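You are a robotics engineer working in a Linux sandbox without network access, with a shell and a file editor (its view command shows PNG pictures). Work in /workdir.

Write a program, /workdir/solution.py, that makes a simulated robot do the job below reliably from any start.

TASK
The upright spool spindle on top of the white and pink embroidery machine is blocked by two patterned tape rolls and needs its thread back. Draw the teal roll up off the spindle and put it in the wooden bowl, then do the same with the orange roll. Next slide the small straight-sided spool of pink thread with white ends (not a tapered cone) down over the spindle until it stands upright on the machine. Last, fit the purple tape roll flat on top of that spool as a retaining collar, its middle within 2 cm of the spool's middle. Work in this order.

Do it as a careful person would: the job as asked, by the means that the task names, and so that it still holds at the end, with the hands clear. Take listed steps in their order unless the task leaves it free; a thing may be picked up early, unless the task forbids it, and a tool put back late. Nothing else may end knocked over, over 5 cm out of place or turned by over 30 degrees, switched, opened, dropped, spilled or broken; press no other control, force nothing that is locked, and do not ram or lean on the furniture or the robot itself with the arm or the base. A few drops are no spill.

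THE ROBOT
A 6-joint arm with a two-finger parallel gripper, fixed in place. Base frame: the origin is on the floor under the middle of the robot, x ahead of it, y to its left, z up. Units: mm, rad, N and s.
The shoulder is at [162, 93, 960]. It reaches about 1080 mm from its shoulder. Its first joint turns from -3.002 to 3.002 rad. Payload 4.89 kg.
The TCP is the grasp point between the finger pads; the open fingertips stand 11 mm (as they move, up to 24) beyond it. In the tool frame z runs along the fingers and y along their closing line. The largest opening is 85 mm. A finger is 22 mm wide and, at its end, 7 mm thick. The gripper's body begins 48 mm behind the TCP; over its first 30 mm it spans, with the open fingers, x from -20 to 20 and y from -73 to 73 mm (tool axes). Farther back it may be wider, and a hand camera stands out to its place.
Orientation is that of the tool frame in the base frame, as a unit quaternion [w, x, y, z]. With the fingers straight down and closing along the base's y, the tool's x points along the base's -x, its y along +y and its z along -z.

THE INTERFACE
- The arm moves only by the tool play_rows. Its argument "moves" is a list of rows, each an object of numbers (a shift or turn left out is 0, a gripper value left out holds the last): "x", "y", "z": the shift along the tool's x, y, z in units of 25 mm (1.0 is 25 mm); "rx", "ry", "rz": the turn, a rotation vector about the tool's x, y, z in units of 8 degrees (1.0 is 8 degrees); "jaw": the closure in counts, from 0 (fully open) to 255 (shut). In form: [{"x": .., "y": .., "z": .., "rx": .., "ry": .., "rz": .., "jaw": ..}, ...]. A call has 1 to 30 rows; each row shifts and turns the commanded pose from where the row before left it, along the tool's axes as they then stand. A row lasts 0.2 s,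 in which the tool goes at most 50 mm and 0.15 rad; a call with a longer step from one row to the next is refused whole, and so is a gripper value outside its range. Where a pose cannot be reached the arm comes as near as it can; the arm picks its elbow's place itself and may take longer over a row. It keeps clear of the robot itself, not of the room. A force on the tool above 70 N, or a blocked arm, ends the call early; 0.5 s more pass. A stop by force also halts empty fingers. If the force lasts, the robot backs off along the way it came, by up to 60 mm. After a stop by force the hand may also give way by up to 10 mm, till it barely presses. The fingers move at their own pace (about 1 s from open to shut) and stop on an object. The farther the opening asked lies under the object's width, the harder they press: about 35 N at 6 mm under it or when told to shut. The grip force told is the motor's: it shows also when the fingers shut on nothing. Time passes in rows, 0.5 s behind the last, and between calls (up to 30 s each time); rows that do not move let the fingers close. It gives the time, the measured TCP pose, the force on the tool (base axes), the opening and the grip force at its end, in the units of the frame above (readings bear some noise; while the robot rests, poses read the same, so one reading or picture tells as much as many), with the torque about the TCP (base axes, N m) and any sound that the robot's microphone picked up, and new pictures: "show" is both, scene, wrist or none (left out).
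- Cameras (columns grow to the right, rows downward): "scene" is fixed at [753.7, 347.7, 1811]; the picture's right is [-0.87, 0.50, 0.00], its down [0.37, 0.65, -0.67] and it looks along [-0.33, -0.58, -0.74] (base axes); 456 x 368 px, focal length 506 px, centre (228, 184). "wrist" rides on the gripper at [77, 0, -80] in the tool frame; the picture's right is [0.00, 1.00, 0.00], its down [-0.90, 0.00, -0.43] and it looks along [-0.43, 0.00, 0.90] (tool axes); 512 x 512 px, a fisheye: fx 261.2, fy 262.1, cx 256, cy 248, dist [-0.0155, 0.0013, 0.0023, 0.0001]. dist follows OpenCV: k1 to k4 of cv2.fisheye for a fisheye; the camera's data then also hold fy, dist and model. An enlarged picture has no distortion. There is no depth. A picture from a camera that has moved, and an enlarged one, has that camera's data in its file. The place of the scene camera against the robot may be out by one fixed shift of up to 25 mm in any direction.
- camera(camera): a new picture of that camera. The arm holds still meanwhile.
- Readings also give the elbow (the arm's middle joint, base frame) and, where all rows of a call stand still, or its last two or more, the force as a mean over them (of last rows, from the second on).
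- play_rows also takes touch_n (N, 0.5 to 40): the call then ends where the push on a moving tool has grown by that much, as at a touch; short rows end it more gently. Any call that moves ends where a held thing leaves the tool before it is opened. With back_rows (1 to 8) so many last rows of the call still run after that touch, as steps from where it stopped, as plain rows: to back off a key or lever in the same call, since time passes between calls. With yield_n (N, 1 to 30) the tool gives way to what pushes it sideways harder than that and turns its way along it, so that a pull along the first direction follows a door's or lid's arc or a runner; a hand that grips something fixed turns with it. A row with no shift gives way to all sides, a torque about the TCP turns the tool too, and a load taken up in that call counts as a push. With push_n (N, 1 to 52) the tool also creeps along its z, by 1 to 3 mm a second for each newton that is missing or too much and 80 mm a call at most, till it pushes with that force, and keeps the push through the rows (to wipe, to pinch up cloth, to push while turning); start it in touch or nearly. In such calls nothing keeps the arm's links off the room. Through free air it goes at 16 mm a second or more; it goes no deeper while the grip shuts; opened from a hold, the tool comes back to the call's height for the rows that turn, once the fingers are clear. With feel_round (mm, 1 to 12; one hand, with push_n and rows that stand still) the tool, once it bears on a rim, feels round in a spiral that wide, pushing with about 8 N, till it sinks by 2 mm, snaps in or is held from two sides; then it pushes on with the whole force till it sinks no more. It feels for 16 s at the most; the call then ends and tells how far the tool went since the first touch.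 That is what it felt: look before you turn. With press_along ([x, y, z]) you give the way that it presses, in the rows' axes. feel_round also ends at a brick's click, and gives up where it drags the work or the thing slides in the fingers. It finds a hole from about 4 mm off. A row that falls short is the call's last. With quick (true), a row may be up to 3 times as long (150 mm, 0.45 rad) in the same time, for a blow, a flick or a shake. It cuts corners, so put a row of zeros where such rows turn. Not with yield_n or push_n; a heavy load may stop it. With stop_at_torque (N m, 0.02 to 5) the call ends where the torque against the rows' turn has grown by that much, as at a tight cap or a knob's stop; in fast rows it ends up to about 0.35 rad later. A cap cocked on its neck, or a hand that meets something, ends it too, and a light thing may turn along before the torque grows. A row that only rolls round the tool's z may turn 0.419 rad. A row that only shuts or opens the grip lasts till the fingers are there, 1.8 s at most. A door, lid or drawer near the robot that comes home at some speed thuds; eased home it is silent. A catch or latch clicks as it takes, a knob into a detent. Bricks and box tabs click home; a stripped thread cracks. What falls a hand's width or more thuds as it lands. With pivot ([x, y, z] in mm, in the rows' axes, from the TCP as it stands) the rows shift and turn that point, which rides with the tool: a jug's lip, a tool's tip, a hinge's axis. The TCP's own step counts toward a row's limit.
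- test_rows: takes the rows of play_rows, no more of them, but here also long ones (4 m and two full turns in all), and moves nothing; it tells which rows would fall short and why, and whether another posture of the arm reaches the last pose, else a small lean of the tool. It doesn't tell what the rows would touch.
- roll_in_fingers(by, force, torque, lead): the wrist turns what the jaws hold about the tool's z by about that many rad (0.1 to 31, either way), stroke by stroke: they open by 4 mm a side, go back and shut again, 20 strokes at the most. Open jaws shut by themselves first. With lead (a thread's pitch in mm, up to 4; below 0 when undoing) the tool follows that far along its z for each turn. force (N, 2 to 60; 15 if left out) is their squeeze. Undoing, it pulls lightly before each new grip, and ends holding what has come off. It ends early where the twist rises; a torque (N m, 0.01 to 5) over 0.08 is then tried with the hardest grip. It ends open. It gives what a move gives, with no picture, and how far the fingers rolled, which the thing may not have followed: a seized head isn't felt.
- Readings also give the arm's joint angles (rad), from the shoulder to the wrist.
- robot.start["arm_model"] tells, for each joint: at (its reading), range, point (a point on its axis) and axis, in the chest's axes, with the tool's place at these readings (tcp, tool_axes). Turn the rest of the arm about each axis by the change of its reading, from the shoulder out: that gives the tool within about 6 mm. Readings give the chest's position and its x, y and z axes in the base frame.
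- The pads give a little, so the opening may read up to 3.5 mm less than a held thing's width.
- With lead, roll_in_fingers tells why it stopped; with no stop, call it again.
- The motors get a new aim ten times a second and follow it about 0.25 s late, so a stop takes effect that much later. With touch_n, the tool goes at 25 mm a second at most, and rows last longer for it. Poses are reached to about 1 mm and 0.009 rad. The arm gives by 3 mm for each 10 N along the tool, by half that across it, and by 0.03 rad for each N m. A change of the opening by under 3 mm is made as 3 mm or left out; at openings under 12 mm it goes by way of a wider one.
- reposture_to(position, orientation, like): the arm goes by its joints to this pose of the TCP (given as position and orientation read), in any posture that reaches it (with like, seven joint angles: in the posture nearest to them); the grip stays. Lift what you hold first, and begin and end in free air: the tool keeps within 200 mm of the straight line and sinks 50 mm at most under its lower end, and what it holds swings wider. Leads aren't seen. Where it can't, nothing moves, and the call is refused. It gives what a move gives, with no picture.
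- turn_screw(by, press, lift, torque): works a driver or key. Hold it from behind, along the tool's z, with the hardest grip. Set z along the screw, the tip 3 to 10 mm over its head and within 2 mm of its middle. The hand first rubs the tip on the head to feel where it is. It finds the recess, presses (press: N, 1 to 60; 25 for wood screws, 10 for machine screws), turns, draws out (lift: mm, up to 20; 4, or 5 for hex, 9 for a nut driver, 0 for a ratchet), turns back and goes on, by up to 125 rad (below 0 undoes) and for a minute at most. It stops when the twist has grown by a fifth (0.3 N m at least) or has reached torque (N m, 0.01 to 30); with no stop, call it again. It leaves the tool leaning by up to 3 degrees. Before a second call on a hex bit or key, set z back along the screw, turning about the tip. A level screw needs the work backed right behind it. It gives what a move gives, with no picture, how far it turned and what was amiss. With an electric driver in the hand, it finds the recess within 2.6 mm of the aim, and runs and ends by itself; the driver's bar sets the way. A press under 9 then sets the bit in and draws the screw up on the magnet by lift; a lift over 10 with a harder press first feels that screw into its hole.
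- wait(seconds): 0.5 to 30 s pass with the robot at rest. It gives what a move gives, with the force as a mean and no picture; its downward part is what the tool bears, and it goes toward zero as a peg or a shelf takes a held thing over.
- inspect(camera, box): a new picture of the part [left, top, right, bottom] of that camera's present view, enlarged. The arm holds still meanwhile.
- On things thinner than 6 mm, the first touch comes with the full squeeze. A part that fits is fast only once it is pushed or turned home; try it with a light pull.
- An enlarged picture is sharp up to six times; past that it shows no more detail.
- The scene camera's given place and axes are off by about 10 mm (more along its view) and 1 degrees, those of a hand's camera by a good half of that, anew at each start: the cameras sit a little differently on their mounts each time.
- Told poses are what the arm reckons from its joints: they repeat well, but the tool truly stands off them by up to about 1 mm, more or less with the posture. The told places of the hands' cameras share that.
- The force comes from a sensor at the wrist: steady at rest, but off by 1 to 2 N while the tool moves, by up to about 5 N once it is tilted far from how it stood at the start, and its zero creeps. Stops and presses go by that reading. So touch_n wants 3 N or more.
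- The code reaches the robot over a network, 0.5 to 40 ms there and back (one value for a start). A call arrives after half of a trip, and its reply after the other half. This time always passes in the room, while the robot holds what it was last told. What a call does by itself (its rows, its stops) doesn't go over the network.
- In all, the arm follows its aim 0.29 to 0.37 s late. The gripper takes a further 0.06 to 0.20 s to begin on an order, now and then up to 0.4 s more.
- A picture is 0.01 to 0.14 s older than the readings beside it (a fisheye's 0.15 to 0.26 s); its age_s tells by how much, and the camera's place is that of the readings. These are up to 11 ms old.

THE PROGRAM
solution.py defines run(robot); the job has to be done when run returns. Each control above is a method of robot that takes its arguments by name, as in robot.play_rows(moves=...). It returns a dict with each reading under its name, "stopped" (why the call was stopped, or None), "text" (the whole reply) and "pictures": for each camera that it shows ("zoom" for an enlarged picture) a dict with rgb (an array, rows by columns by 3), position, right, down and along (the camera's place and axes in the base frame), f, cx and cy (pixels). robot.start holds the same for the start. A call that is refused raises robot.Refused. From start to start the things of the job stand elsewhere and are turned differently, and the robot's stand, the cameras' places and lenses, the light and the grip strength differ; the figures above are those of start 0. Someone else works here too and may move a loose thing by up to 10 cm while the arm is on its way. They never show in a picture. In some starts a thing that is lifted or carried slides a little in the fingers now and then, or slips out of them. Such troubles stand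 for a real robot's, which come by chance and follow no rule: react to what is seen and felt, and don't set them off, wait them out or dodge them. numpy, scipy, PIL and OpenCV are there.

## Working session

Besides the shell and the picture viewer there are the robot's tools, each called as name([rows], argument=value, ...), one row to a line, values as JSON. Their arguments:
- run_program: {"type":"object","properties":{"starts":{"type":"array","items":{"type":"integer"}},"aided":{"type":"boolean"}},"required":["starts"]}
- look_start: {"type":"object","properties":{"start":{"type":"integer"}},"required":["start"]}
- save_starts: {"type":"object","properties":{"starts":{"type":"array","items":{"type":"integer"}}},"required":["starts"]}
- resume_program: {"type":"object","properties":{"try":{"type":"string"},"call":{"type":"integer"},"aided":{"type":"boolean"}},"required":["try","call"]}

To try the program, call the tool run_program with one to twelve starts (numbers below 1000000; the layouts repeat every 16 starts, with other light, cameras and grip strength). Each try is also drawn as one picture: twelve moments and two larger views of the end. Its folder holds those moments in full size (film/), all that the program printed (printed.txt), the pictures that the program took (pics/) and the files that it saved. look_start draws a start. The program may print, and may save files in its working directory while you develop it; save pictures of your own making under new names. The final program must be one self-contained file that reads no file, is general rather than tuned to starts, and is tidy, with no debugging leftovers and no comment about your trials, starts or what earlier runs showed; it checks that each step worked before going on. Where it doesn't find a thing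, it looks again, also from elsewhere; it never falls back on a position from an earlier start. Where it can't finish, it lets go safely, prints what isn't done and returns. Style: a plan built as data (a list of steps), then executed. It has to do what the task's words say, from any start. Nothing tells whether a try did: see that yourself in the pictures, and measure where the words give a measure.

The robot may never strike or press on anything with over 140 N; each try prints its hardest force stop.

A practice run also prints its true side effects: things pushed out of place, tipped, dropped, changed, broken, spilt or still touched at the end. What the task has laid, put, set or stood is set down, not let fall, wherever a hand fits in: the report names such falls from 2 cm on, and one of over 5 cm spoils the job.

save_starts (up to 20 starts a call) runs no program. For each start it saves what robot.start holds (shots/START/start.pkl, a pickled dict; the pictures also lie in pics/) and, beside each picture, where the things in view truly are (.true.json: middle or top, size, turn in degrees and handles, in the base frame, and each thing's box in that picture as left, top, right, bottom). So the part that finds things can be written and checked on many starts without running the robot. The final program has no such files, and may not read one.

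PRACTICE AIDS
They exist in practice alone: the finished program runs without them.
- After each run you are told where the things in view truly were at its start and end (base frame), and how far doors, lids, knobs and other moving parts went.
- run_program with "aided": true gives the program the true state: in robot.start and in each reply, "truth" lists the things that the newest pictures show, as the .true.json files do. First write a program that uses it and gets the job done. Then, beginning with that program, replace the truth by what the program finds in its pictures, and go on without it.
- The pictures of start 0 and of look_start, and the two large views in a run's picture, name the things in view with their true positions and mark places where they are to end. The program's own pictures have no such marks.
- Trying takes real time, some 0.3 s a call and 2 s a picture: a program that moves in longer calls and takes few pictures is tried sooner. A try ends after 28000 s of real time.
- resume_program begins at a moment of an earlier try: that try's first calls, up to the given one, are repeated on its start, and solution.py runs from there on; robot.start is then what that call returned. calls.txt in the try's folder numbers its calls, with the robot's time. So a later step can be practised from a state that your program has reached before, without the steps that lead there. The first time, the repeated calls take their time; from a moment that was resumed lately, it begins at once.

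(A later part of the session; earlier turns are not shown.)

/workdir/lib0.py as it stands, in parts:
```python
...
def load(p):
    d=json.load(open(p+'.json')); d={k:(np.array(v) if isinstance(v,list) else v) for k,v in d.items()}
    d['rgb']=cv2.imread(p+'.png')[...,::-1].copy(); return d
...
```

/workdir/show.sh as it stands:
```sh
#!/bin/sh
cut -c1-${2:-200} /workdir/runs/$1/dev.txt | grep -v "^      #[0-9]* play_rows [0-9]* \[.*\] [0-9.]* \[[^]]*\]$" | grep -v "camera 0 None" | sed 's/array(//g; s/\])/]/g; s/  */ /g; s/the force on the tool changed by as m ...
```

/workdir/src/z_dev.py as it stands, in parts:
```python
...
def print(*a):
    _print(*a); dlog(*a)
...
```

run_program(starts=[21,22,23,24,25,26,27,29,30,31], aided=true)

```text
start 21: the program ran to its end; ended at 263 s after 202 calls; force stops 0; side effects: none; picture: runs/008_start21/film.png
truly, at the start (base frame, mm): washi tape middle [630.0, -10.0, 1177.0], turned 90.0 degrees; bead bowl middle [586.0, -401.0, 906.0], turned 39.0 degrees; washi tape middle [630.0, -10.0, 1162.0], turned 90.0 degrees; embroidery thread spool middle [444.0, -196.0, 903.0], turned -27.0 degrees; embroidery machine spool pin top [630.0, -8.0, 1155.0], turned -90.0 degrees; washi tape middle [404.0, -374.0, 887.0], turned -45.0 degrees; embroidery machine handwheel middle [620.0, -140.0, 1090.0], turned to 0.0 degrees (shut 0.0, open 360.0)
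truly, at the end (base frame, mm): washi tape middle [587.0, -403.0, 892.0], turned 45.0 degrees; bead bowl middle [586.0, -401.0, 906.0], turned 39.0 degrees; washi tape middle [587.0, -401.0, 907.0], turned 30.0 degrees; embroidery thread spool middle [630.0, -8.0, 1178.0], turned 22.0 degrees; embroidery machine spool pin top [630.0, -8.0, 1155.0], turned -90.0 degrees; washi tape middle [630.0, -8.0, 1208.0], turned -45.0 degrees; embroidery machine handwheel middle [620.0, -140.0, 1090.0], turned to 0.0 degrees (shut 0.0, open 360.0); embroidery machine sew button middle [556.0, -78.0, 990.0], slid to -0.0 (shut 0.0, open 4.0); embroidery machine power switch middle [365.0, -93.0, 903.0], turned to -25.0 degrees (shut -25.0, open 25.0); embroidery machine foot lever middle [575.0, 170.0, 1057.0], turned to 0.0 degrees (shut 0.0, open 50.0); embroidery machine hoop carriage middle [465.0, 122.0, 938.0], slid to 0.0 (shut -2.0, open 170.0); thread spool middle [844.0, -102.0, 1453.0], turned -85.0 degrees
truly, parts that move: embroidery machine handwheel turns from 0 (shut) to 360 (open) degrees: 0 at the start, 0 to 0 on the way, 0 at the end; embroidery machine sew button slides from 0 (shut) to 4 (open) mm: -0 at the start, -0 to -0 on the way, -0 at the end; embroidery machine foot lever turns from 0 (shut) to 50 (open) degrees: 0 at the start, 0 to 0 on the way, 0 at the end; embroidery machine hoop carriage slides from -2 (shut) to 170 (open) mm: 0 at the start, 0 to 0 on the way, 0 at the end; yarn winder swift turns from 0 (shut) to 360 (open) degrees: -0 at the start, -0 to -0 on the way, -0 at the end; yarn winder spindle turns from 0 (shut) to 360 (open) degrees: 0 at the start, 0 to 0 on the way, 0 at the end; embroidery machine power switch turns from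 -25 (shut) to 25 (open) degrees: -25 at the start, -25 to -25 on the way, -25 at the end; embroidery machine needle bar slides from -1 (shut) to 21 (open) mm: -0 at the start, -0 to -0 on the way, -0 at the end
find the machine
calibrate the hand's camera
  camera shift [-0.3 -7.8  3.6], largest misfit 0.17
find the things on the bench
put the teal roll in the bowl
put the orange roll in the bowl
measure the bare spindle
  spindle [ 629.8   -7.6 1154.7] score 0.66
slide the pink spool onto the spindle
  pink spool: 0.7 off the spindle's axis, 0.3 high, tilted by 0.3
fit the purple roll on top of the spool
  purple roll: 1.3 off the spindle's axis, 0.9 high, tilted by 0.8
take the hand away
all done

start 22: the program ran to its end; ended at 267 s after 201 calls; force stops 0; side effects: none; picture: runs/008_start22/film.png
truly, at the start (base frame, mm): washi tape middle [630.0, 90.0, 1177.0], turned 90.0 degrees; bead bowl middle [778.0, -240.0, 906.0], turned 9.0 degrees; washi tape middle [630.0, 90.0, 1162.0], turned 90.0 degrees; embroidery thread spool middle [422.0, -115.0, 903.0], turned 111.0 degrees; embroidery machine spool pin top [630.0, 92.0, 1155.0], turned -90.0 degrees; washi tape middle [412.0, -240.0, 887.0], turned 41.0 degrees; embroidery machine foot lever middle [575.0, 270.0, 1057.0], turned to 0.0 degrees (shut 0.0, open 50.0)
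truly, at the end (base frame, mm): washi tape middle [780.0, -244.0, 892.0], turned 45.0 degrees; bead bowl middle [778.0, -240.0, 906.0], turned 9.0 degrees; washi tape middle [778.0, -244.0, 907.0], turned 30.0 degrees; embroidery thread spool middle [631.0, 92.0, 1178.0], turned 112.0 degrees; embroidery machine spool pin top [630.0, 92.0, 1155.0], turned -90.0 degrees; washi tape middle [631.0, 92.0, 1208.0], turned 41.0 degrees; embroidery machine handwheel middle [620.0, -40.0, 1090.0], turned to 0.0 degrees (shut 0.0, open 360.0); embroidery machine sew button middle [556.0, 22.0, 990.0], slid to -0.0 (shut 0.0, open 4.0); embroidery machine power switch middle [365.0, 7.0, 903.0], turned to -25.0 degrees (shut -25.0, open 25.0); embroidery machine foot lever middle [575.0, 270.0, 1057.0], turned to 0.0 degrees (shut 0.0, open 50.0); embroidery machine hoop carriage middle [465.0, 222.0, 938.0], slid to 0.0 (shut -2.0, open 170.0); thread spool middle [844.0, -2.0, 1453.0], turned -85.0 degrees
truly, parts that move: embroidery machine foot lever turns from 0 (shut) to 50 (open) degrees: 0 at the start, 0 to 0 on the way, 0 at the end; embroidery machine handwheel turns from 0 (shut) to 360 (open) degrees: 0 at the start, 0 to 0 on the way, 0 at the end; embroidery machine sew button slides from 0 (shut) to 4 (open) mm: -0 at the start, -0 to -0 on the way, -0 at the end; embroidery machine hoop carriage slides from -2 (shut) to 170 (open) mm: 0 at the start, 0 to 0 on the way, 0 at the end; yarn winder swift turns from 0 (shut) to 360 (open) degrees: -0 at the start, -0 to -0 on the way, -0 at the end; yarn winder spindle turns from 0 (shut) to 360 (open) degrees: 0 at the start, 0 to 0 on the way, 0 at the end; embroidery machine power switch turns from -25 (shut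) to 25 (open) degrees: -25 at the start, -25 to -25 on the way, -25 at the end; embroidery machine presser foot slides from 0 (shut) to 18 (open) mm: -0 at the start, -0 to -0 on the way, -0 at the end
find the machine
calibrate the hand's camera
  camera shift [ 1.7  1.6 -6.5], largest misfit 0.11
find the things on the bench
put the teal roll in the bowl
put the orange roll in the bowl
measure the bare spindle
  spindle [ 631.1   91.4 1154.7] score 0.68
slide the pink spool onto the spindle
  pink spool: 0.4 off the spindle's axis, 0.6 high, tilted by 0.2
fit the purple roll on top of the spool
  purple roll: 0.8 off the spindle's axis, 0.8 high, tilted by 0.2
take the hand away
all done

start 23: the program ran to its end; ended at 276 s after 215 calls; force stops 0; side effects: none; picture: runs/008_start23/film.png
truly, at the start (base frame, mm): washi tape middle [630.0, 40.0, 1177.0], turned 90.0 degrees; bead bowl middle [598.0, -220.0, 906.0], turned 21.0 degrees; washi tape middle [630.0, 40.0, 1162.0], turned 90.0 degrees; embroidery thread spool middle [448.0, -232.0, 903.0], turned -134.0 degrees; embroidery machine spool pin top [630.0, 42.0, 1155.0], turned -90.0 degrees; washi tape middle [456.0, -318.0, 887.0], turned -137.0 degrees; embroidery machine foot lever middle [575.0, 220.0, 1057.0], turned to 0.0 degrees (shut 0.0, open 50.0); embroidery machine handwheel middle [620.0, -90.0, 1090.0], turned to 0.0 degrees (shut 0.0, open 360.0); embroidery machine sew button middle [556.0, -28.0, 990.0], slid to -0.0 (shut 0.0, open 4.0)
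truly, at the end (base frame, mm): washi tape middle [596.0, -221.0, 892.0], turned 90.0 degrees; bead bowl middle [598.0, -220.0, 906.0], turned 21.0 degrees; washi tape middle [598.0, -221.0, 907.0], turned 90.0 degrees; embroidery thread spool middle [631.0, 41.0, 1178.0], turned -134.0 degrees; embroidery machine spool pin top [630.0, 42.0, 1155.0], turned -90.0 degrees; washi tape middle [630.0, 42.0, 1208.0], turned -136.0 degrees; embroidery machine handwheel middle [620.0, -90.0, 1090.0], turned to 0.0 degrees (shut 0.0, open 360.0); embroidery machine sew button middle [556.0, -28.0, 990.0], slid to -0.0 (shut 0.0, open 4.0); embroidery machine power switch middle [365.0, -43.0, 903.0], turned to -25.0 degrees (shut -25.0, open 25.0); embroidery machine foot lever middle [575.0, 220.0, 1057.0], turned to 0.0 degrees (shut 0.0, open 50.0); embroidery machine hoop carriage middle [465.0, 172.0, 938.0], slid to 0.0 (shut -2.0, open 170.0); thread spool middle [844.0, -52.0, 1453.0], turned -85.0 degrees
truly, parts that move: embroidery machine foot lever turns from 0 (shut) to 50 (open) degrees: 0 at the start, 0 to 0 on the way, 0 at the end; embroidery machine handwheel turns from 0 (shut) to 360 (open) degrees: 0 at the start, 0 to 0 on the way, 0 at the end; embroidery machine sew button slides from 0 (shut) to 4 (open) mm: -0 at the start, -0 to -0 on the way, -0 at the end; embroidery machine hoop carriage slides from -2 (shut) to 170 (open) mm: 0 at the start, 0 to 0 on the way, 0 at the end; embroidery machine power switch turns from -25 (shut) to 25 (open) degrees: -25 at the start, -25 to -25 on the way, -25 at the end; yarn winder swift turns from 0 (shut) to 360 (open) degrees: -0 at the start, -0 to -0 on the way, -0 at the end; yarn winder spindle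 turns from 0 (shut) to 360 (open) degrees: 0 at the start, 0 to 0 on the way, 0 at the end; embroidery machine presser foot slides from 0 (shut) to 18 (open) mm: -0 at the start, -0 to -0 on the way, -0 at the end
find the machine
calibrate the hand's camera
  camera shift [ 3.5 -3.  -4.5], largest misfit 0.18
find the things on the bench
put the teal roll in the bowl
put the orange roll in the bowl
measure the bare spindle
  spindle [ 630.3   42.9 1155. ] score 0.63
slide the pink spool onto the spindle
  pink spool: 1.1 off the spindle's axis, -0.2 high, tilted by 0.2
fit the purple roll on top of the spool
  purple roll: 0.6 off the spindle's axis, 0.2 high, tilted by 0.3
take the hand away
all done

start 24: the program ran to its end; ended at 209 s after 170 calls; force stops 0; side effects: none; picture: runs/008_start24/film.png
truly, at the start (base frame, mm): washi tape middle [730.0, -10.0, 1177.0], turned 90.0 degrees; bead bowl middle [790.0, -407.0, 906.0], turned 167.0 degrees; washi tape middle [730.0, -10.0, 1162.0], turned 90.0 degrees; embroidery thread spool middle [482.0, -240.0, 903.0], turned 144.0 degrees; embroidery machine spool pin top [730.0, -8.0, 1155.0], turned -90.0 degrees; washi tape middle [534.0, -348.0, 887.0], turned 101.0 degrees
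truly, at the end (base frame, mm): washi tape middle [794.0, -416.0, 892.0], turned 30.0 degrees; bead bowl middle [790.0, -407.0, 906.0], turned 167.0 degrees; washi tape middle [797.0, -415.0, 907.0], turned 57.0 degrees; embroidery thread spool middle [482.0, -240.0, 903.0], turned 144.0 degrees; embroidery machine spool pin top [730.0, -8.0, 1155.0], turned -90.0 degrees; washi tape middle [534.0, -348.0, 887.0], turned 101.0 degrees; embroidery machine handwheel middle [720.0, -140.0, 1090.0], turned to 0.0 degrees (shut 0.0, open 360.0); embroidery machine foot lever middle [675.0, 170.0, 1057.0], turned to 0.0 degrees (shut 0.0, open 50.0); embroidery machine sew button middle [656.0, -78.0, 990.0], slid to -0.0 (shut 0.0, open 4.0); thread spool middle [943.0, -32.0, 1453.0], turned -93.0 degrees; thread spool middle [950.0, 29.0, 1453.0], turned -91.0 degrees; thread spool middle [944.0, -102.0, 1453.0], turned -85.0 degrees; thread spool middle [949.0, 96.0, 1453.0], turned -92.0 degrees; thread spool middle [950.0, -169.0, 1453.0], turned -90.0 degrees; thread spool middle [946.0, 167.0, 1453.0], turned -85.0 degrees; embroidery machine hoop carriage middle [565.0, 122.0, 938.0], slid to 0.0 (shut -2.0, open 170.0)
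truly, parts that move: embroidery machine handwheel turns from 0 (shut) to 360 (open) degrees: 0 at the start, 0 to 0 on the way, 0 at the end; embroidery machine foot lever turns from 0 (shut) to 50 (open) degrees: 0 at the start, 0 to 0 on the way, 0 at the end; embroidery machine sew button slides from 0 (shut) to 4 (open) mm: -0 at the start, -0 to -0 on the way, -0 at the end; embroidery machine hoop carriage slides from -2 (shut) to 170 (open) mm: 0 at the start, 0 to 0 on the way, 0 at the end; yarn winder swift turns from 0 (shut) to 360 (open) degrees: -0 at the start, -0 to -0 on the way, -0 at the end; yarn winder spindle turns from 0 (shut) to 360 (open) degrees: 0 at the start, 0 to 0 on the way, 0 at the end; embroidery machine power switch turns from -25 (shut) to 25 (open) degrees: -25 at the start, -25 to -25 on the way, -25 at the end; embroidery machine presser foot slides from 0 (shut) to 18 (open) mm: -0 at the start, -0 to -0 on the way, -0 at the end
find the machine
calibrate the hand's camera
  camera shift [ 8.  -3.6  4.1], largest misfit 0.14
find the things on the bench
put the teal roll in the bowl
put the orange roll in the bowl
measure the bare spindle
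  spindle [ 729.1   -8.  1154.8] score 0.67
slide the pink spool onto the spindle
  there is no room for the hand
  there is no room for the hand
  there is no room for the hand
NOT DONE: slide the pink spool onto the spindle; fit the purple roll on top of the spool; take the hand away

start 25: the program ran to its end; ended at 274 s after 209 calls; force stops 0; side effects: none; picture: runs/008_start25/film.png
truly, at the start (base frame, mm): washi tape middle [630.0, -10.0, 1177.0], turned 90.0 degrees; bead bowl middle [666.0, -331.0, 906.0], turned 26.0 degrees; washi tape middle [630.0, -10.0, 1162.0], turned 90.0 degrees; embroidery thread spool middle [389.0, -268.0, 903.0], turned -16.0 degrees; embroidery machine spool pin top [630.0, -8.0, 1155.0], turned -90.0 degrees; washi tape middle [460.0, -357.0, 887.0], turned 50.0 degrees
truly, at the end (base frame, mm): washi tape middle [668.0, -332.0, 892.0], turned 90.0 degrees; bead bowl middle [666.0, -331.0, 906.0], turned 26.0 degrees; washi tape middle [665.0, -332.0, 907.0], turned 69.0 degrees; embroidery thread spool middle [631.0, -8.0, 1178.0], turned -24.0 degrees; embroidery machine spool pin top [630.0, -8.0, 1155.0], turned -90.0 degrees; washi tape middle [631.0, -8.0, 1208.0], turned 50.0 degrees; embroidery machine handwheel middle [620.0, -140.0, 1090.0], turned to 0.0 degrees (shut 0.0, open 360.0); embroidery machine sew button middle [556.0, -78.0, 990.0], slid to -0.0 (shut 0.0, open 4.0); embroidery machine power switch middle [365.0, -93.0, 903.0], turned to -25.0 degrees (shut -25.0, open 25.0); embroidery machine foot lever middle [575.0, 170.0, 1057.0], turned to 0.0 degrees (shut 0.0, open 50.0); embroidery machine hoop carriage middle [465.0, 122.0, 938.0], slid to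 0.0 (shut -2.0, open 170.0); thread spool middle [844.0, -102.0, 1453.0], turned -85.0 degrees
truly, parts that move: embroidery machine handwheel turns from 0 (shut) to 360 (open) degrees: 0 at the start, 0 to 0 on the way, 0 at the end; embroidery machine sew button slides from 0 (shut) to 4 (open) mm: -0 at the start, -0 to -0 on the way, -0 at the end; embroidery machine foot lever turns from 0 (shut) to 50 (open) degrees: 0 at the start, 0 to 0 on the way, 0 at the end; embroidery machine hoop carriage slides from -2 (shut) to 170 (open) mm: 0 at the start, 0 to 0 on the way, 0 at the end; yarn winder swift turns from 0 (shut) to 360 (open) degrees: -0 at the start, -0 to -0 on the way, -0 at the end; yarn winder spindle turns from 0 (shut) to 360 (open) degrees: 0 at the start, 0 to 0 on the way, 0 at the end; embroidery machine power switch turns from -25 (shut) to 25 (open) degrees: -25 at the start, -25 to -25 on the way, -25 at the end; embroidery machine needle bar slides from -1 (shut) to 21 (open) mm: -0 at the start, -0 to -0 on the way, -0 at the end
find the machine
calibrate the hand's camera
  camera shift [-7.5  0.8 -3.3], largest misfit 0.13
find the things on the bench
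put the teal roll in the bowl
put the orange roll in the bowl
measure the bare spindle
  spindle [ 630.9   -7.4 1153.6] score 0.64
slide the pink spool onto the spindle
  the pink spool is off its seat by [ 1.5  0.  24. ]
  pink spool: 0.5 off the spindle's axis, 0.8 high, tilted by 0.1
fit the purple roll on top of the spool
  purple roll: 1.1 off the spindle's axis, 0.9 high, tilted by 0.5
take the hand away
all done

start 26: the program ran to its end; ended at 167 s after 125 calls; force stops 0; side effects: none; picture: runs/008_start26/film.png
truly, at the start (base frame, mm): washi tape middle [730.0, 90.0, 1177.0], turned 90.0 degrees; bead bowl middle [650.0, -169.0, 906.0], turned 178.0 degrees; washi tape middle [730.0, 90.0, 1162.0], turned 90.0 degrees; embroidery thread spool middle [456.0, -134.0, 903.0], turned -99.0 degrees; embroidery machine spool pin top [730.0, 92.0, 1155.0], turned -90.0 degrees; washi tape middle [518.0, -324.0, 887.0], turned -176.0 degrees
truly, at the end (base frame, mm): washi tape middle [648.0, -170.0, 892.0], turned 90.0 degrees; bead bowl middle [650.0, -169.0, 906.0], turned 178.0 degrees; washi tape middle [650.0, -170.0, 907.0], turned 90.0 degrees; embroidery thread spool middle [456.0, -134.0, 903.0], turned -99.0 degrees; embroidery machine spool pin top [730.0, 92.0, 1155.0], turned -90.0 degrees; washi tape middle [518.0, -324.0, 887.0], turned -176.0 degrees; embroidery machine handwheel middle [720.0, -40.0, 1090.0], turned to 0.0 degrees (shut 0.0, open 360.0); embroidery machine foot lever middle [674.0, 270.0, 1057.0], turned to 0.0 degrees (shut 0.0, open 50.0); embroidery machine sew button middle [656.0, 22.0, 990.0], slid to -0.0 (shut 0.0, open 4.0); thread spool middle [943.0, 68.0, 1453.0],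 turned -93.0 degrees; thread spool middle [950.0, 129.0, 1453.0], turned -91.0 degrees; thread spool middle [944.0, -2.0, 1453.0], turned -85.0 degrees; thread spool middle [949.0, 196.0, 1453.0], turned -92.0 degrees; thread spool middle [950.0, -69.0, 1453.0], turned -90.0 degrees; thread spool middle [946.0, 267.0, 1453.0], turned -85.0 degrees; embroidery machine hoop carriage middle [565.0, 222.0, 938.0], slid to 0.0 (shut -2.0, open 170.0)
truly, parts that move: embroidery machine handwheel turns from 0 (shut) to 360 (open) degrees: 0 at the start, 0 to 0 on the way, 0 at the end; embroidery machine foot lever turns from 0 (shut) to 50 (open) degrees: 0 at the start, 0 to 0 on the way, 0 at the end; embroidery machine sew button slides from 0 (shut) to 4 (open) mm: -0 at the start, -0 to -0 on the way, -0 at the end; embroidery machine hoop carriage slides from -2 (shut) to 170 (open) mm: 0 at the start, 0 to 0 on the way, 0 at the end; yarn winder swift turns from 0 (shut) to 360 (open) degrees: -0 at the start, -0 to -0 on the way, -0 at the end; yarn winder spindle turns from 0 (shut) to 360 (open) degrees: 0 at the start, 0 to 0 on the way, 0 at the end; embroidery machine power switch turns from -25 (shut) to 25 (open) degrees: -25 at the start, -25 to -25 on the way, -25 at the end; embroidery machine presser foot slides from 0 (shut) to 18 (open) mm: -0 at the start, -0 to -0 on the way, -0 at the end
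find the machine
calibrate the hand's camera
  camera shift [  6.3   3.7 -13.3], largest misfit 0.14
find the things on the bench
put the teal roll in the bowl
put the orange roll in the bowl
measure the bare spindle
  spindle [ 729.5   93.9 1154.8] score 0.52
slide the pink spool onto the spindle
  there is no room for the hand
  there is no room for the hand
  there is no room for the hand
NOT DONE: slide the pink spool onto the spindle; fit the purple roll on top of the spool; take the hand away

start 27: the program ran to its end; ended at 294 s after 237 calls; force stops 0; side effects: none; picture: runs/008_start27/film.png
truly, at the start (base frame, mm): washi tape middle [680.0, -10.0, 1177.0], turned 90.0 degrees; bead bowl middle [657.0, -440.0, 906.0], turned -174.0 degrees; washi tape middle [680.0, -10.0, 1162.0], turned 90.0 degrees; embroidery thread spool middle [452.0, -212.0, 903.0], turned -75.0 degrees; embroidery machine spool pin top [680.0, -8.0, 1155.0], turned -90.0 degrees; washi tape middle [439.0, -422.0, 887.0], turned 113.0 degrees; embroidery machine handwheel middle [670.0, -140.0, 1090.0], turned to 0.0 degrees (shut 0.0, open 360.0); embroidery machine foot lever middle [625.0, 170.0, 1057.0], turned to 0.0 degrees (shut 0.0, open 50.0)
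truly, at the end (base frame, mm): washi tape middle [656.0, -448.0, 892.0], turned 0.0 degrees; bead bowl middle [657.0, -440.0, 906.0], turned -174.0 degrees; washi tape middle [655.0, -446.0, 907.0], turned -1.0 degrees; embroidery thread spool middle [681.0, -8.0, 1178.0], turned -73.0 degrees; embroidery machine spool pin top [680.0, -8.0, 1155.0], turned -90.0 degrees; washi tape middle [681.0, -8.0, 1208.0], turned 120.0 degrees; embroidery machine handwheel middle [670.0, -140.0, 1090.0], turned to 0.0 degrees (shut 0.0, open 360.0); embroidery machine sew button middle [606.0, -78.0, 990.0], slid to -0.0 (shut 0.0, open 4.0); embroidery machine power switch middle [415.0, -93.0, 903.0], turned to -25.0 degrees (shut -25.0, open 25.0); embroidery machine foot lever middle [625.0, 170.0, 1057.0], turned to 0.0 degrees (shut 0.0, open 50.0); embroidery machine presser foot middle [661.0, 122.0, 995.0], slid to -0.0 (shut 0.0, open 18.0); embroidery machine hoop carriage middle [515.0, 122.0, 938.0], slid to 0.0 (shut -2.0, open 170.0)
truly, parts that move: embroidery machine handwheel turns from 0 (shut) to 360 (open) degrees: 0 at the start, 0 to 0 on the way, 0 at the end; embroidery machine foot lever turns from 0 (shut) to 50 (open) degrees: 0 at the start, 0 to 0 on the way, 0 at the end; embroidery machine sew button slides from 0 (shut) to 4 (open) mm: -0 at the start, -0 to -0 on the way, -0 at the end; embroidery machine hoop carriage slides from -2 (shut) to 170 (open) mm: 0 at the start, 0 to 0 on the way, 0 at the end; yarn winder swift turns from 0 (shut) to 360 (open) degrees: -0 at the start, -0 to -0 on the way, -0 at the end; yarn winder spindle turns from 0 (shut) to 360 (open) degrees: 0 at the start, 0 to 0 on the way, 0 at the end; embroidery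 machine power switch turns from -25 (shut) to 25 (open) degrees: -25 at the start, -25 to -25 on the way, -25 at the end; embroidery machine needle bar slides from -1 (shut) to 21 (open) mm: -0 at the start, -0 to -0 on the way, -0 at the end
find the machine
calibrate the hand's camera
  camera shift [-7.  -5.6  5.1], largest misfit 0.11
find the things on the bench
put the teal roll in the bowl
put the orange roll in the bowl
measure the bare spindle
  spindle [ 680.3   -7.8 1154.6] score 0.66
slide the pink spool onto the spindle
  the pink spool is not where it was
  pink spool: 0.8 off the spindle's axis, 0.3 high, tilted by 0.0
fit the purple roll on top of the spool
  purple roll: 1.0 off the spindle's axis, 0.8 high, tilted by 0.4
take the hand away
all done

start 29: the program ran to its end; ended at 15 s after 15 calls; force stops 0; side effects: none; picture: runs/008_start29/film.png
truly, at the start (base frame, mm): washi tape middle [730.0, -10.0, 1177.0], turned 90.0 degrees; bead bowl middle [657.0, -320.0, 906.0], turned -168.0 degrees; washi tape middle [730.0, -10.0, 1162.0], turned 90.0 degrees; embroidery thread spool middle [550.0, -267.0, 903.0], turned -8.0 degrees; embroidery machine spool pin top [730.0, -8.0, 1155.0], turned -90.0 degrees; washi tape middle [518.0, -344.0, 887.0], turned 155.0 degrees
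truly, at the end (base frame, mm): washi tape middle [730.0, -10.0, 1177.0], turned 90.0 degrees; bead bowl middle [657.0, -320.0, 906.0], turned -168.0 degrees; washi tape middle [730.0, -10.0, 1162.0], turned 90.0 degrees; embroidery thread spool middle [550.0, -267.0, 903.0], turned -8.0 degrees; embroidery machine spool pin top [730.0, -8.0, 1155.0], turned -90.0 degrees; washi tape middle [518.0, -344.0, 887.0], turned 155.0 degrees
find the machine
  the arm was stopped on its way
  the arm was stopped on its way
  the arm was stopped on its way
NOT DONE: find the machine; calibrate the hand's camera; find the things on the bench; put the teal roll in the bowl; put the orange roll in the bowl; measure the bare spindle; slide the pink spool onto the spindle; fit the purple roll on top of the spool; take the hand away

start 30: the program ran to its end; ended at 275 s after 209 calls; force stops 0; side effects: none; picture: runs/008_start30/film.png
truly, at the start (base frame, mm): washi tape middle [680.0, -10.0, 1177.0], turned 90.0 degrees; bead bowl middle [785.0, -392.0, 906.0], turned 110.0 degrees; washi tape middle [680.0, -10.0, 1162.0], turned 90.0 degrees; embroidery thread spool middle [442.0, -274.0, 903.0], turned -170.0 degrees; embroidery machine spool pin top [680.0, -8.0, 1155.0], turned -90.0 degrees; washi tape middle [505.0, -387.0, 887.0], turned -154.0 degrees; embroidery machine handwheel middle [670.0, -140.0, 1090.0], turned to 0.0 degrees (shut 0.0, open 360.0); embroidery machine foot lever middle [625.0, 170.0, 1057.0], turned to 0.0 degrees (shut 0.0, open 50.0)
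truly, at the end (base frame, mm): washi tape middle [791.0, -399.0, 892.0], turned 78.0 degrees; bead bowl middle [784.0, -392.0, 906.0], turned 110.0 degrees; washi tape middle [790.0, -400.0, 907.0], turned 58.0 degrees; embroidery thread spool middle [680.0, -8.0, 1178.0], turned -156.0 degrees; embroidery machine spool pin top [680.0, -8.0, 1155.0], turned -90.0 degrees; washi tape middle [679.0, -8.0, 1208.0], turned -120.0 degrees; embroidery machine handwheel middle [670.0, -140.0, 1090.0], turned to 0.0 degrees (shut 0.0, open 360.0); embroidery machine sew button middle [606.0, -78.0, 990.0], slid to -0.0 (shut 0.0, open 4.0); embroidery machine power switch middle [415.0, -93.0, 903.0], turned to -25.0 degrees (shut -25.0, open 25.0); embroidery machine foot lever middle [625.0, 170.0, 1057.0], turned to 0.0 degrees (shut 0.0, open 50.0); embroidery machine hoop carriage middle [515.0, 122.0, 938.0], slid to 0.0 (shut -2.0, open 170.0); thread spool middle [894.0, -102.0, 1453.0], turned -85.0 degrees
truly, parts that move: embroidery machine handwheel turns from 0 (shut) to 360 (open) degrees: 0 at the start, 0 to 0 on the way, 0 at the end; embroidery machine foot lever turns from 0 (shut) to 50 (open) degrees: 0 at the start, 0 to 0 on the way, 0 at the end; embroidery machine sew button slides from 0 (shut) to 4 (open) mm: -0 at the start, -0 to -0 on the way, -0 at the end; embroidery machine hoop carriage slides from -2 (shut) to 170 (open) mm: 0 at the start, 0 to 0 on the way, 0 at the end; yarn winder swift turns from 0 (shut) to 360 (open) degrees: -0 at the start, -0 to -0 on the way, -0 at the end; yarn winder spindle turns from 0 (shut) to 360 (open) degrees: 0 at the start, 0 to 0 on the way, 0 at the end; embroidery machine power switch turns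 from -25 (shut) to 25 (open) degrees: -25 at the start, -25 to -25 on the way, -25 at the end; embroidery machine needle bar slides from -1 (shut) to 21 (open) mm: -0 at the start, -0 to -0 on the way, -0 at the end
find the machine
calibrate the hand's camera
  camera shift [-6.   0.1  1.8], largest misfit 0.20
find the things on the bench
put the teal roll in the bowl
put the orange roll in the bowl
measure the bare spindle
  spindle [ 680.    -7.4 1154.8] score 0.64
slide the pink spool onto the spindle
  the pink spool is not where it was
  pink spool: 0.7 off the spindle's axis, 0.3 high, tilted by 0.1
fit the purple roll on top of the spool
  purple roll: 1.1 off the spindle's axis, 0.3 high, tilted by 0.4
take the hand away
all done

start 31: the program ran to its end; ended at 307 s after 228 calls; force stops 0; side effects: none; picture: runs/008_start31/film.png
truly, at the start (base frame, mm): washi tape middle [680.0, 40.0, 1177.0], turned 90.0 degrees; bead bowl middle [905.0, -302.0, 906.0], turned 175.0 degrees; washi tape middle [680.0, 40.0, 1162.0], turned 90.0 degrees; embroidery thread spool middle [462.0, -145.0, 903.0], turned 12.0 degrees; embroidery machine spool pin top [680.0, 42.0, 1155.0], turned -90.0 degrees; washi tape middle [493.0, -375.0, 887.0], turned 87.0 degrees; embroidery machine handwheel middle [670.0, -90.0, 1090.0], turned to 0.0 degrees (shut 0.0, open 360.0)
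truly, at the end (base frame, mm): washi tape middle [904.0, -312.0, 892.0], turned 5.0 degrees; bead bowl middle [905.0, -302.0, 906.0], turned 175.0 degrees; washi tape middle [904.0, -303.0, 907.0], turned -147.0 degrees; embroidery thread spool middle [680.0, 43.0, 1178.0], turned 63.0 degrees; embroidery machine spool pin top [680.0, 42.0, 1155.0], turned -90.0 degrees; washi tape middle [679.0, 44.0, 1208.0], turned -165.0 degrees; embroidery machine handwheel middle [670.0, -90.0, 1090.0], turned to 0.0 degrees (shut 0.0, open 360.0); embroidery machine sew button middle [606.0, -28.0, 990.0], slid to -0.0 (shut 0.0, open 4.0); embroidery machine power switch middle [415.0, -43.0, 903.0], turned to -25.0 degrees (shut -25.0, open 25.0); embroidery machine foot lever middle [625.0, 220.0, 1057.0], turned to 0.0 degrees (shut 0.0, open 50.0); embroidery machine hoop carriage middle [515.0, 172.0, 938.0], slid to 0.0 (shut -2.0, open 170.0); thread spool middle [894.0, -52.0, 1453.0], turned -85.0 degrees
truly, parts that move: embroidery machine handwheel turns from 0 (shut) to 360 (open) degrees: 0 at the start, 0 to 0 on the way, 0 at the end; embroidery machine sew button slides from 0 (shut) to 4 (open) mm: -0 at the start, -0 to -0 on the way, -0 at the end; embroidery machine foot lever turns from 0 (shut) to 50 (open) degrees: 0 at the start, 0 to 0 on the way, 0 at the end; embroidery machine hoop carriage slides from -2 (shut) to 170 (open) mm: 0 at the start, 0 to 0 on the way, 0 at the end; embroidery machine power switch turns from -25 (shut) to 25 (open) degrees: -25 at the start, -25 to -25 on the way, -25 at the end; yarn winder swift turns from 0 (shut) to 360 (open) degrees: -0 at the start, -0 to -0 on the way, -0 at the end; yarn winder spindle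 turns from 0 (shut) to 360 (open) degrees: 0 at the start, 0 to 0 on the way, 0 at the end; embroidery machine presser foot slides from 0 (shut) to 18 (open) mm: -0 at the start, -0 to -0 on the way, -0 at the end
find the machine
calibrate the hand's camera
  camera shift [ 4.2  1.2 -1.4], largest misfit 0.14
find the things on the bench
put the teal roll in the bowl
put the orange roll in the bowl
measure the bare spindle
  spindle [ 679.1   42.6 1154.6] score 0.56
slide the pink spool onto the spindle
  pink spool: 1.0 off the spindle's axis, 0.2 high, tilted by 0.1
fit the purple roll on top of the spool
  the purple roll slipped out of the fingers
  purple roll: 1.7 off the spindle's axis, 0.5 high, tilted by 0.2
take the hand away
all done
```

```bash
cd /workdir && echo ==24; ./show.sh 008_start24 | grep -n "pink spool" | head -5; echo ==26; ./show.sh 008_start26 | grep "pink spool" | head -4; echo ==29; cut -c1-200 runs/008_start29/dev.txt | head -8; cat shots/13/start.txt 2>/dev/null | head; echo ==25; ./show.sh 008_start25 | sed -n '/^slide the pink/,/^fit the purple/p' | tail -16;  echo ==31; cut -c1-220 runs/008_start31/dev.txt | sed -n '/^fit the purple/,$p' | sed 's/array(//g; s/  */ /g' | head -42 | grep -v cheapest
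```

```text
==24
9: examine (#45, pink spool, [ 477.6, -238.6, 923.8], ([ 480.8, -240.2, 926.8], 0.5, 0.97))
21: examine (#72, pink spool, [ 852.3, -372.2, 1080.9], None)
22: examine (#74, pink spool, [ 636.8, -449.4, 963.9], None)
23: examine (#76, pink spool, [ 721.8, -465.9, 999.4], None)
39: examine (#111, pink spool, [ 648.3, -454.1, 986.3], None)
==26
 examine (#43, pink spool, [ 451.6, -131.7, 923.9], ([ 456.2, -133.3, 927. ], 0.7, 1.0))
 examine (#69, pink spool, [ 435.5, -129.4, 923.9], ([ 455. , -132.6, 924.4], 0.3, 0.92))
 examine (#100, pink spool, [ 735.8, -364.3, 1057.2], None)
 examine (#102, pink spool, [ 518.7, -315.9, 925.2], ([ 523.4, -320.9, 919.2], 6.4, 0.57))
==29
find the machine
      #1 play_rows 1 [269.3, -279.9, 1381.1] 85.2 [0.1, 0.0, 0.0]
      #2 play_rows 8 [322.3, -199.1, 1380.3] 85.2 [-0.4, -0.5, -0.5] out of reach, approached as far as the arm can: row 4 (row 4: the arm would meet the robot's body; short by 24
      #4 play_rows 5 [322.2, -199.2, 1380.2] 85.2 [-0.6, -0.2, -0.6] out of reach, approached as far as the arm can: row 1 (row 1: the arm would meet the robot's body; short by 28
  the arm was stopped on its way
      #6 play_rows 1 [322.2, -199.2, 1380.2] 85.2 [-0.2, -0.3, -0.5]
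      #7 play_rows 5 [322.2, -199.2, 1380.2] 85.2 [-0.2, 0.1, -0.4] out of reach, approached as far as the arm can: row 1 (row 1: the arm would meet the robot's body; short by 28
      #9 play_rows 5 [322.2, -199.2, 1380.2] 85.2 [-0.3, 0.1, -0.2] out of reach, approached as far as the arm can: row 1 (row 1: the arm would meet the robot's body; short by 28
==25
 look_at_held (#156, ([ -0.8, -0.1, -15.8], 179.6, 0.8), [ 630.9, -7.7, 1237.9])
 #157 play_rows 22 [630.0, -7.4, 1208.2] 30.8 [-2.4, 1.3, -1.4] stopped in row 15: TOUCH
 truth (spool, [631.0, -8.0, 1202.0], 1)
 look_at_held (#159, ([ -2.2, 0.1, -15.3], 179.7, 0.8), [ 632.2, -7.3, 1200.6])
 the pink spool is off its seat by [ 1.5 0. 24. ]
 truth (spool, [631.0, -8.0, 1239.0], 1)
 look_at_held (#162, ([ -2.3, 0.2, -15.8], 179.7, 0.79), [ 632.1, -7.1, 1237.8])
 truth (spool, [630.0, -8.0, 1239.0], 1)
 look_at_held (#165, ([ -2.4, 0.1, -15.6], 179.7, 0.79), [ 631.4, -7.2, 1237.5])
 #166 play_rows 22 [629.2, -7.8, 1184.1] 30.8 [-1.6, 1.5, 1.6] stopped in row 22: TOUCH
 truth (spool, [631.0, -8.0, 1178.0], 1)
 look_at_held (#168, ([ -2.3, 0. , -15.9], 179.7, 0.75), [ 631.6, -7.6, 1177. ])
 truth (spool, [631.0, -8.0, 1178.0], 0)
 examine (#173, pink spool, [ 630.9, -7.4, 1199.6], ([ 631.3, -7.5, 1200.5], 0.1, 0.77))
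 pink spool: 0.5 off the spindles axis, 0.8 high, tilted by 0.1
fit the purple roll on top of the spool
==31
fit the purple roll on top of the spool
 #167 play_rows 1 [678.4, 42.0, 1259.8] 65.3 [-1.2, -0.2, -1.4]
 #168 play_rows 13 [580.1, -187.2, 1193.8] 65.3 [-0.7, 0.0, 0.1]
 #169 play_rows 10 [492.3, -376.0, 979.5] 65.3 [-0.7, 0.4, -0.4]
 examine ('#173', 'purple roll', [ 492.5, -374.9, 895. ]), ([ 492. , -374.5, 895.3]), 0.3, 0.99)) (0.3s)
 #174 play_rows 1 [491.8, -374.5, 978.7] 65.3 [0.0, 0.4, -0.7]
 #175 play_rows 1 [491.8, -374.5, 980.0] 65.3 [-0.3, 0.4, 0.0]
 #176 play_rows 1 [493.2, -374.0, 979.0] 65.3 [-0.7, -0.2, 0.2]
 #177 play_rows 1 [491.4, -374.4, 979.7] 65.3 [-0.4, -0.1, -0.9]
 #178 play_rows 1 [491.4, -374.5, 979.8] 65.3 [-0.3, 0.1, -0.6]
 #179 play_rows 26 [491.7, -374.6, 903.8] 65.3 [-0.1, -0.5, 0.2]
 examine ('#181', 'purple roll', [ 492. , -374.5, 895.3]), ([ 492.2, -374.4, 894.9]), 0.2, 0.99)) (0.3s)
 #182 play_rows 1 [491.6, -374.6, 904.0] 43.2 [0.1, -0.3, 0.2]
 #183 play_rows 7 [492.5, -374.2, 979.2] 43.2 [-0.7, 0.5, -1.0]
 truth (' tape', [493.0, -375.0, 960.0], 0)
 look_at_held ('#185', ([-0.5, -0.8, 12.8]), 179.9, 0.88), [ 491.7, -374.8, 959.2])) (0.2s)
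 #186 play_rows 16 [637.8, -143.6, 1202.6] 3.1 [-0.9, 0.1, -0.9] heard: thud stopped in row 13: the held thing left the tool; the commanded pose is now the measured one
 the purple roll slipped out of the fingers
 #188 play_rows 1 [637.8, -143.6, 1202.6] 65.3 [-0.7, -0.3, -1.2]
 #189 play_rows 5 [548.7, -237.7, 1214.8] 65.3 [-0.9, 0.3, 0.1]
 truth (' tape', [592.0, -246.0, 887.0], 180)
 examine ('#193', 'purple roll', [ 585.3, -256.5, 893.1]), ([ 591.4, -245.9, 896.2]), 0.3, 1.0)) (0.3s)
 #194 play_rows 8 [591.4, -246.2, 980.2] 65.3 [-0.9, 0.2, -0.2]
 examine ('#198', 'purple roll', [ 591.4, -245.9, 896.2]), ([ 591.1, -246. , 894.9]), 0.3, 1.0)) (0.3s)
 #199 play_rows 1 [591.6, -246.1, 978.6] 65.3 [0.1, -0.2, -0.7]
 #200 play_rows 1 [590.3, -245.7, 979.5] 65.3 [-0.6, 0.0, -0.3]
 #201 play_rows 1 [591.6, -246.0, 978.6] 65.3 [-0.7, 0.5, -0.7]
 #202 play_rows 1 [591.4, -246.2, 979.5] 65.3 [-0.4, 0.3, -0.5]
 #203 play_rows 1 [590.4, -245.7, 978.3] 65.3 [-0.4, 0.2, -0.3]
 #204 play_rows 25 [590.6, -245.8, 904.2] 65.3 [-0.7, 0.5, -0.5]
 examine ('#206', 'purple roll', [ 591.1, -246. , 894.9]), ([ 591. , -245.9, 894.8]), 0.2, 0.99)) (0.2s)
 #207 play_rows 1 [590.5, -245.7, 903.8] 48.3 [-0.5, -0.4, -0.4]
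 #208 play_rows 7 [590.2, -245.9, 978.4] 48.3 [-0.4, -0.4, -0.8]
 truth (' tape', [592.0, -246.0, 962.0], 179)
 look_at_held ('#210', ([-0.9, 0.9, 9. ]), 179.4, 0.93), [ 591.1, -244.9, 961.7])) (0.2s)
 #211 play_rows 12 [578.1, -75.8, 1264.7] 48.3 [-0.2, -0.8, -0.6]
 #212 play_rows 6 [679.2, 43.4, 1263.7] 48.3 [-0.3, 0.2, -0.7]
 #213 play_rows 1 [677.6, 42.2, 1251.9] 48.3 [-0.9, -0.2, -0.2]
```

```bash
cd /workdir && ./show.sh 008_start24 | grep "examine" | grep -v None | cut -c1-130; grep -m1 "meet the" runs/008_start29/calls.txt; python3 - <<'EOF'
import pickle,numpy as np
np.set_printoptions(precision=2,suppress=True)
for s in range(16):
    d=pickle.load(open(f'shots/{s}/start.pkl','rb')); print(s,d['position'],np.array(d['orientation']),np.array(d.get('joint angles',d.get('joint_angles'))))
print(list(d))
EOF
cat runs/008_start29/pics/000_wrist.json | head -c 400
```

```text
 examine (#43, "yarn winders disc", [ 578.5, -544.1, 935.6], ([ 579. , -548.2, 936.8], 0.0, 0.78))
 examine (#45, pink spool, [ 477.6, -238.6, 923.8], ([ 480.8, -240.2, 926.8], 0.5, 0.97))
 examine (#47, purple roll, [ 539.5, -338.9, 893.1], ([ 533.1, -348. , 894.2], 6.9, 0.96))
 examine (#51, teal roll, [ 729.2, -9.8, 1184.8], ([ 728.5, -9.7, 1185.2], 0.3, 0.96))
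 examine (#59, teal roll, [ 728.5, -9.7, 1185.2], ([ 728.7, -9.9, 1185.1], 0.3, 0.93))
 examine (#78, wooden bowl, [ 789.2, -407.8, 928.8], ([ 789.2, -408.8, 928.8], 0.0, 0.35))
 examine (#85, teal roll, [ 787. , -405.3, 910.6], ([ 792.2, -414.5, 900. ], 0.0, 0.81))
 examine (#90, orange roll, [ 729.2, -9.8, 1169.8], ([ 728.9, -9.8, 1170.4], 0.2, 0.93))
 examine (#98, orange roll, [ 728.9, -9.8, 1170.4], ([ 729.3, -9.9, 1170.1], 0.1, 0.91))
 examine (#115, wooden bowl, [ 789.2, -408.8, 928.8], ([ 789.2, -408.8, 928.8], 0.0, 0.37))
 examine (#128, wooden bowl, [ 789.2, -408.8, 928.8], ([ 789.2, -408.8, 928.8], 0.0, 0.38))
 examine (#137, pink spool, [ 931.4, -479.5, 925.4], ([ 945.2, -496.2, 922.2], 14.3, 0.57))
 examine (#139, wooden bowl, [ 789.2, -408.8, 928.8], ([ 790.2, -408.8, 928.8], 0.0, 0.36))
 examine (#150, wooden bowl, [ 790.2, -408.8, 928.8], ([ 790.2, -409.8, 928.8], 0.0, 0.36))
 examine (#157, orange roll, [ 787.6, -407.8, 926.1], ([ 795.9, -414.7, 914.9], 0.1, 1.0))
0 [363.8, -134.8, 1380.3] [0. 0. 1. 0.] [-0.83 -0.23  0.    1.12  0.88  1.57 -0.83]
1 [334.9, -196.1, 1409.7] [ 0. -0.  1.  0.] [-1.03 -0.17  0.    0.97  0.8   1.57 -1.03]
2 [360.9, 142.7, 1381.0] [0. 0. 1. 0.] [ 0.03 -0.23  0.    1.11  0.88  1.57  0.03]
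3 [372.4, -108.3, 1424.0] [0. 0. 1. 0.] [-0.75 -0.15  0.    0.91  0.75  1.57 -0.75]
4 [321.9, -216.3, 1425.0] [0. 0. 1. 0.] [-1.1  -0.13  0.    0.89  0.75  1.57 -1.1 ]
5 [384.1, -50.3, 1380.5] [ 0. -0.  1. -0.] [-0.57 -0.24  0.    1.12  0.88  1.57 -0.57]
6 [255.6, -290.9, 1418.6] [-0. -0.  1. -0.] [-1.37 -0.12  0.    0.9   0.78  1.57 -1.37]
7 [367.7, 124.4, 1379.7] [-0. -0.  1.  0.] [-0.03 -0.23  0.    1.12  0.88  1.57 -0.03]
8 [385.1, -48.5, 1380.8] [ 0. -0.  1.  0.] [-0.57 -0.24  0.    1.12  0.88  1.57 -0.57]
9 [388.1, -15.0, 1402.5] [ 0. -0.  1.  0.] [-0.47 -0.2   0.    1.02  0.82  1.57 -0.47]
10 [284.3, -263.7, 1416.7] [ 0. -0.  1.  0.] [-1.26 -0.14  0.    0.92  0.78  1.57 -1.27]
11 [254.8, -374.1, 1380.8] [-0. -0.  1.  0.] [-1.41 -0.03  0.    0.95  0.92  1.57 -1.41]
12 [265.6, -387.3, 1380.1] [0. 0. 1. 0.] [-1.39  0.01  0.    0.91  0.92  1.57 -1.39]
13 [376.9, -90.8, 1380.8] [0. 0. 1. 0.] [-0.7  -0.24  0.    1.12  0.88  1.57 -0.7 ]
14 [292.5, -255.0, 1380.8] [0. 0. 1. 0.] [-1.23 -0.2   0.    1.09  0.89  1.57 -1.23]
15 [330.7, -202.5, 1380.6] [0. 0. 1. 0.] [-1.05 -0.22  0.    1.11  0.89  1.57 -1.05]
['stopped', 'text', 'time', 'position', 'orientation', 'wrist_force', 'wrist_torque', 'opening', 'grasp_force', 'joint angles', 'elbow', 'chest position', 'chest axes', 'pictures', 'arm_model']
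{"position": [191.5, -279.7, 1459.7], "right": [-0.0014, 1.0, 0.0], "down": [0.9025, 0.0012, 0.4308], "along": [0.4308, 0.0006, -0.9025], "f": 261.2, "cx": 256.0, "cy": 248.0, "fy": 262.1, "dist": [-0.0155, 0.0013, 0.0023, 0.0001], "model": "fisheye", "age_s": 0.221}
```

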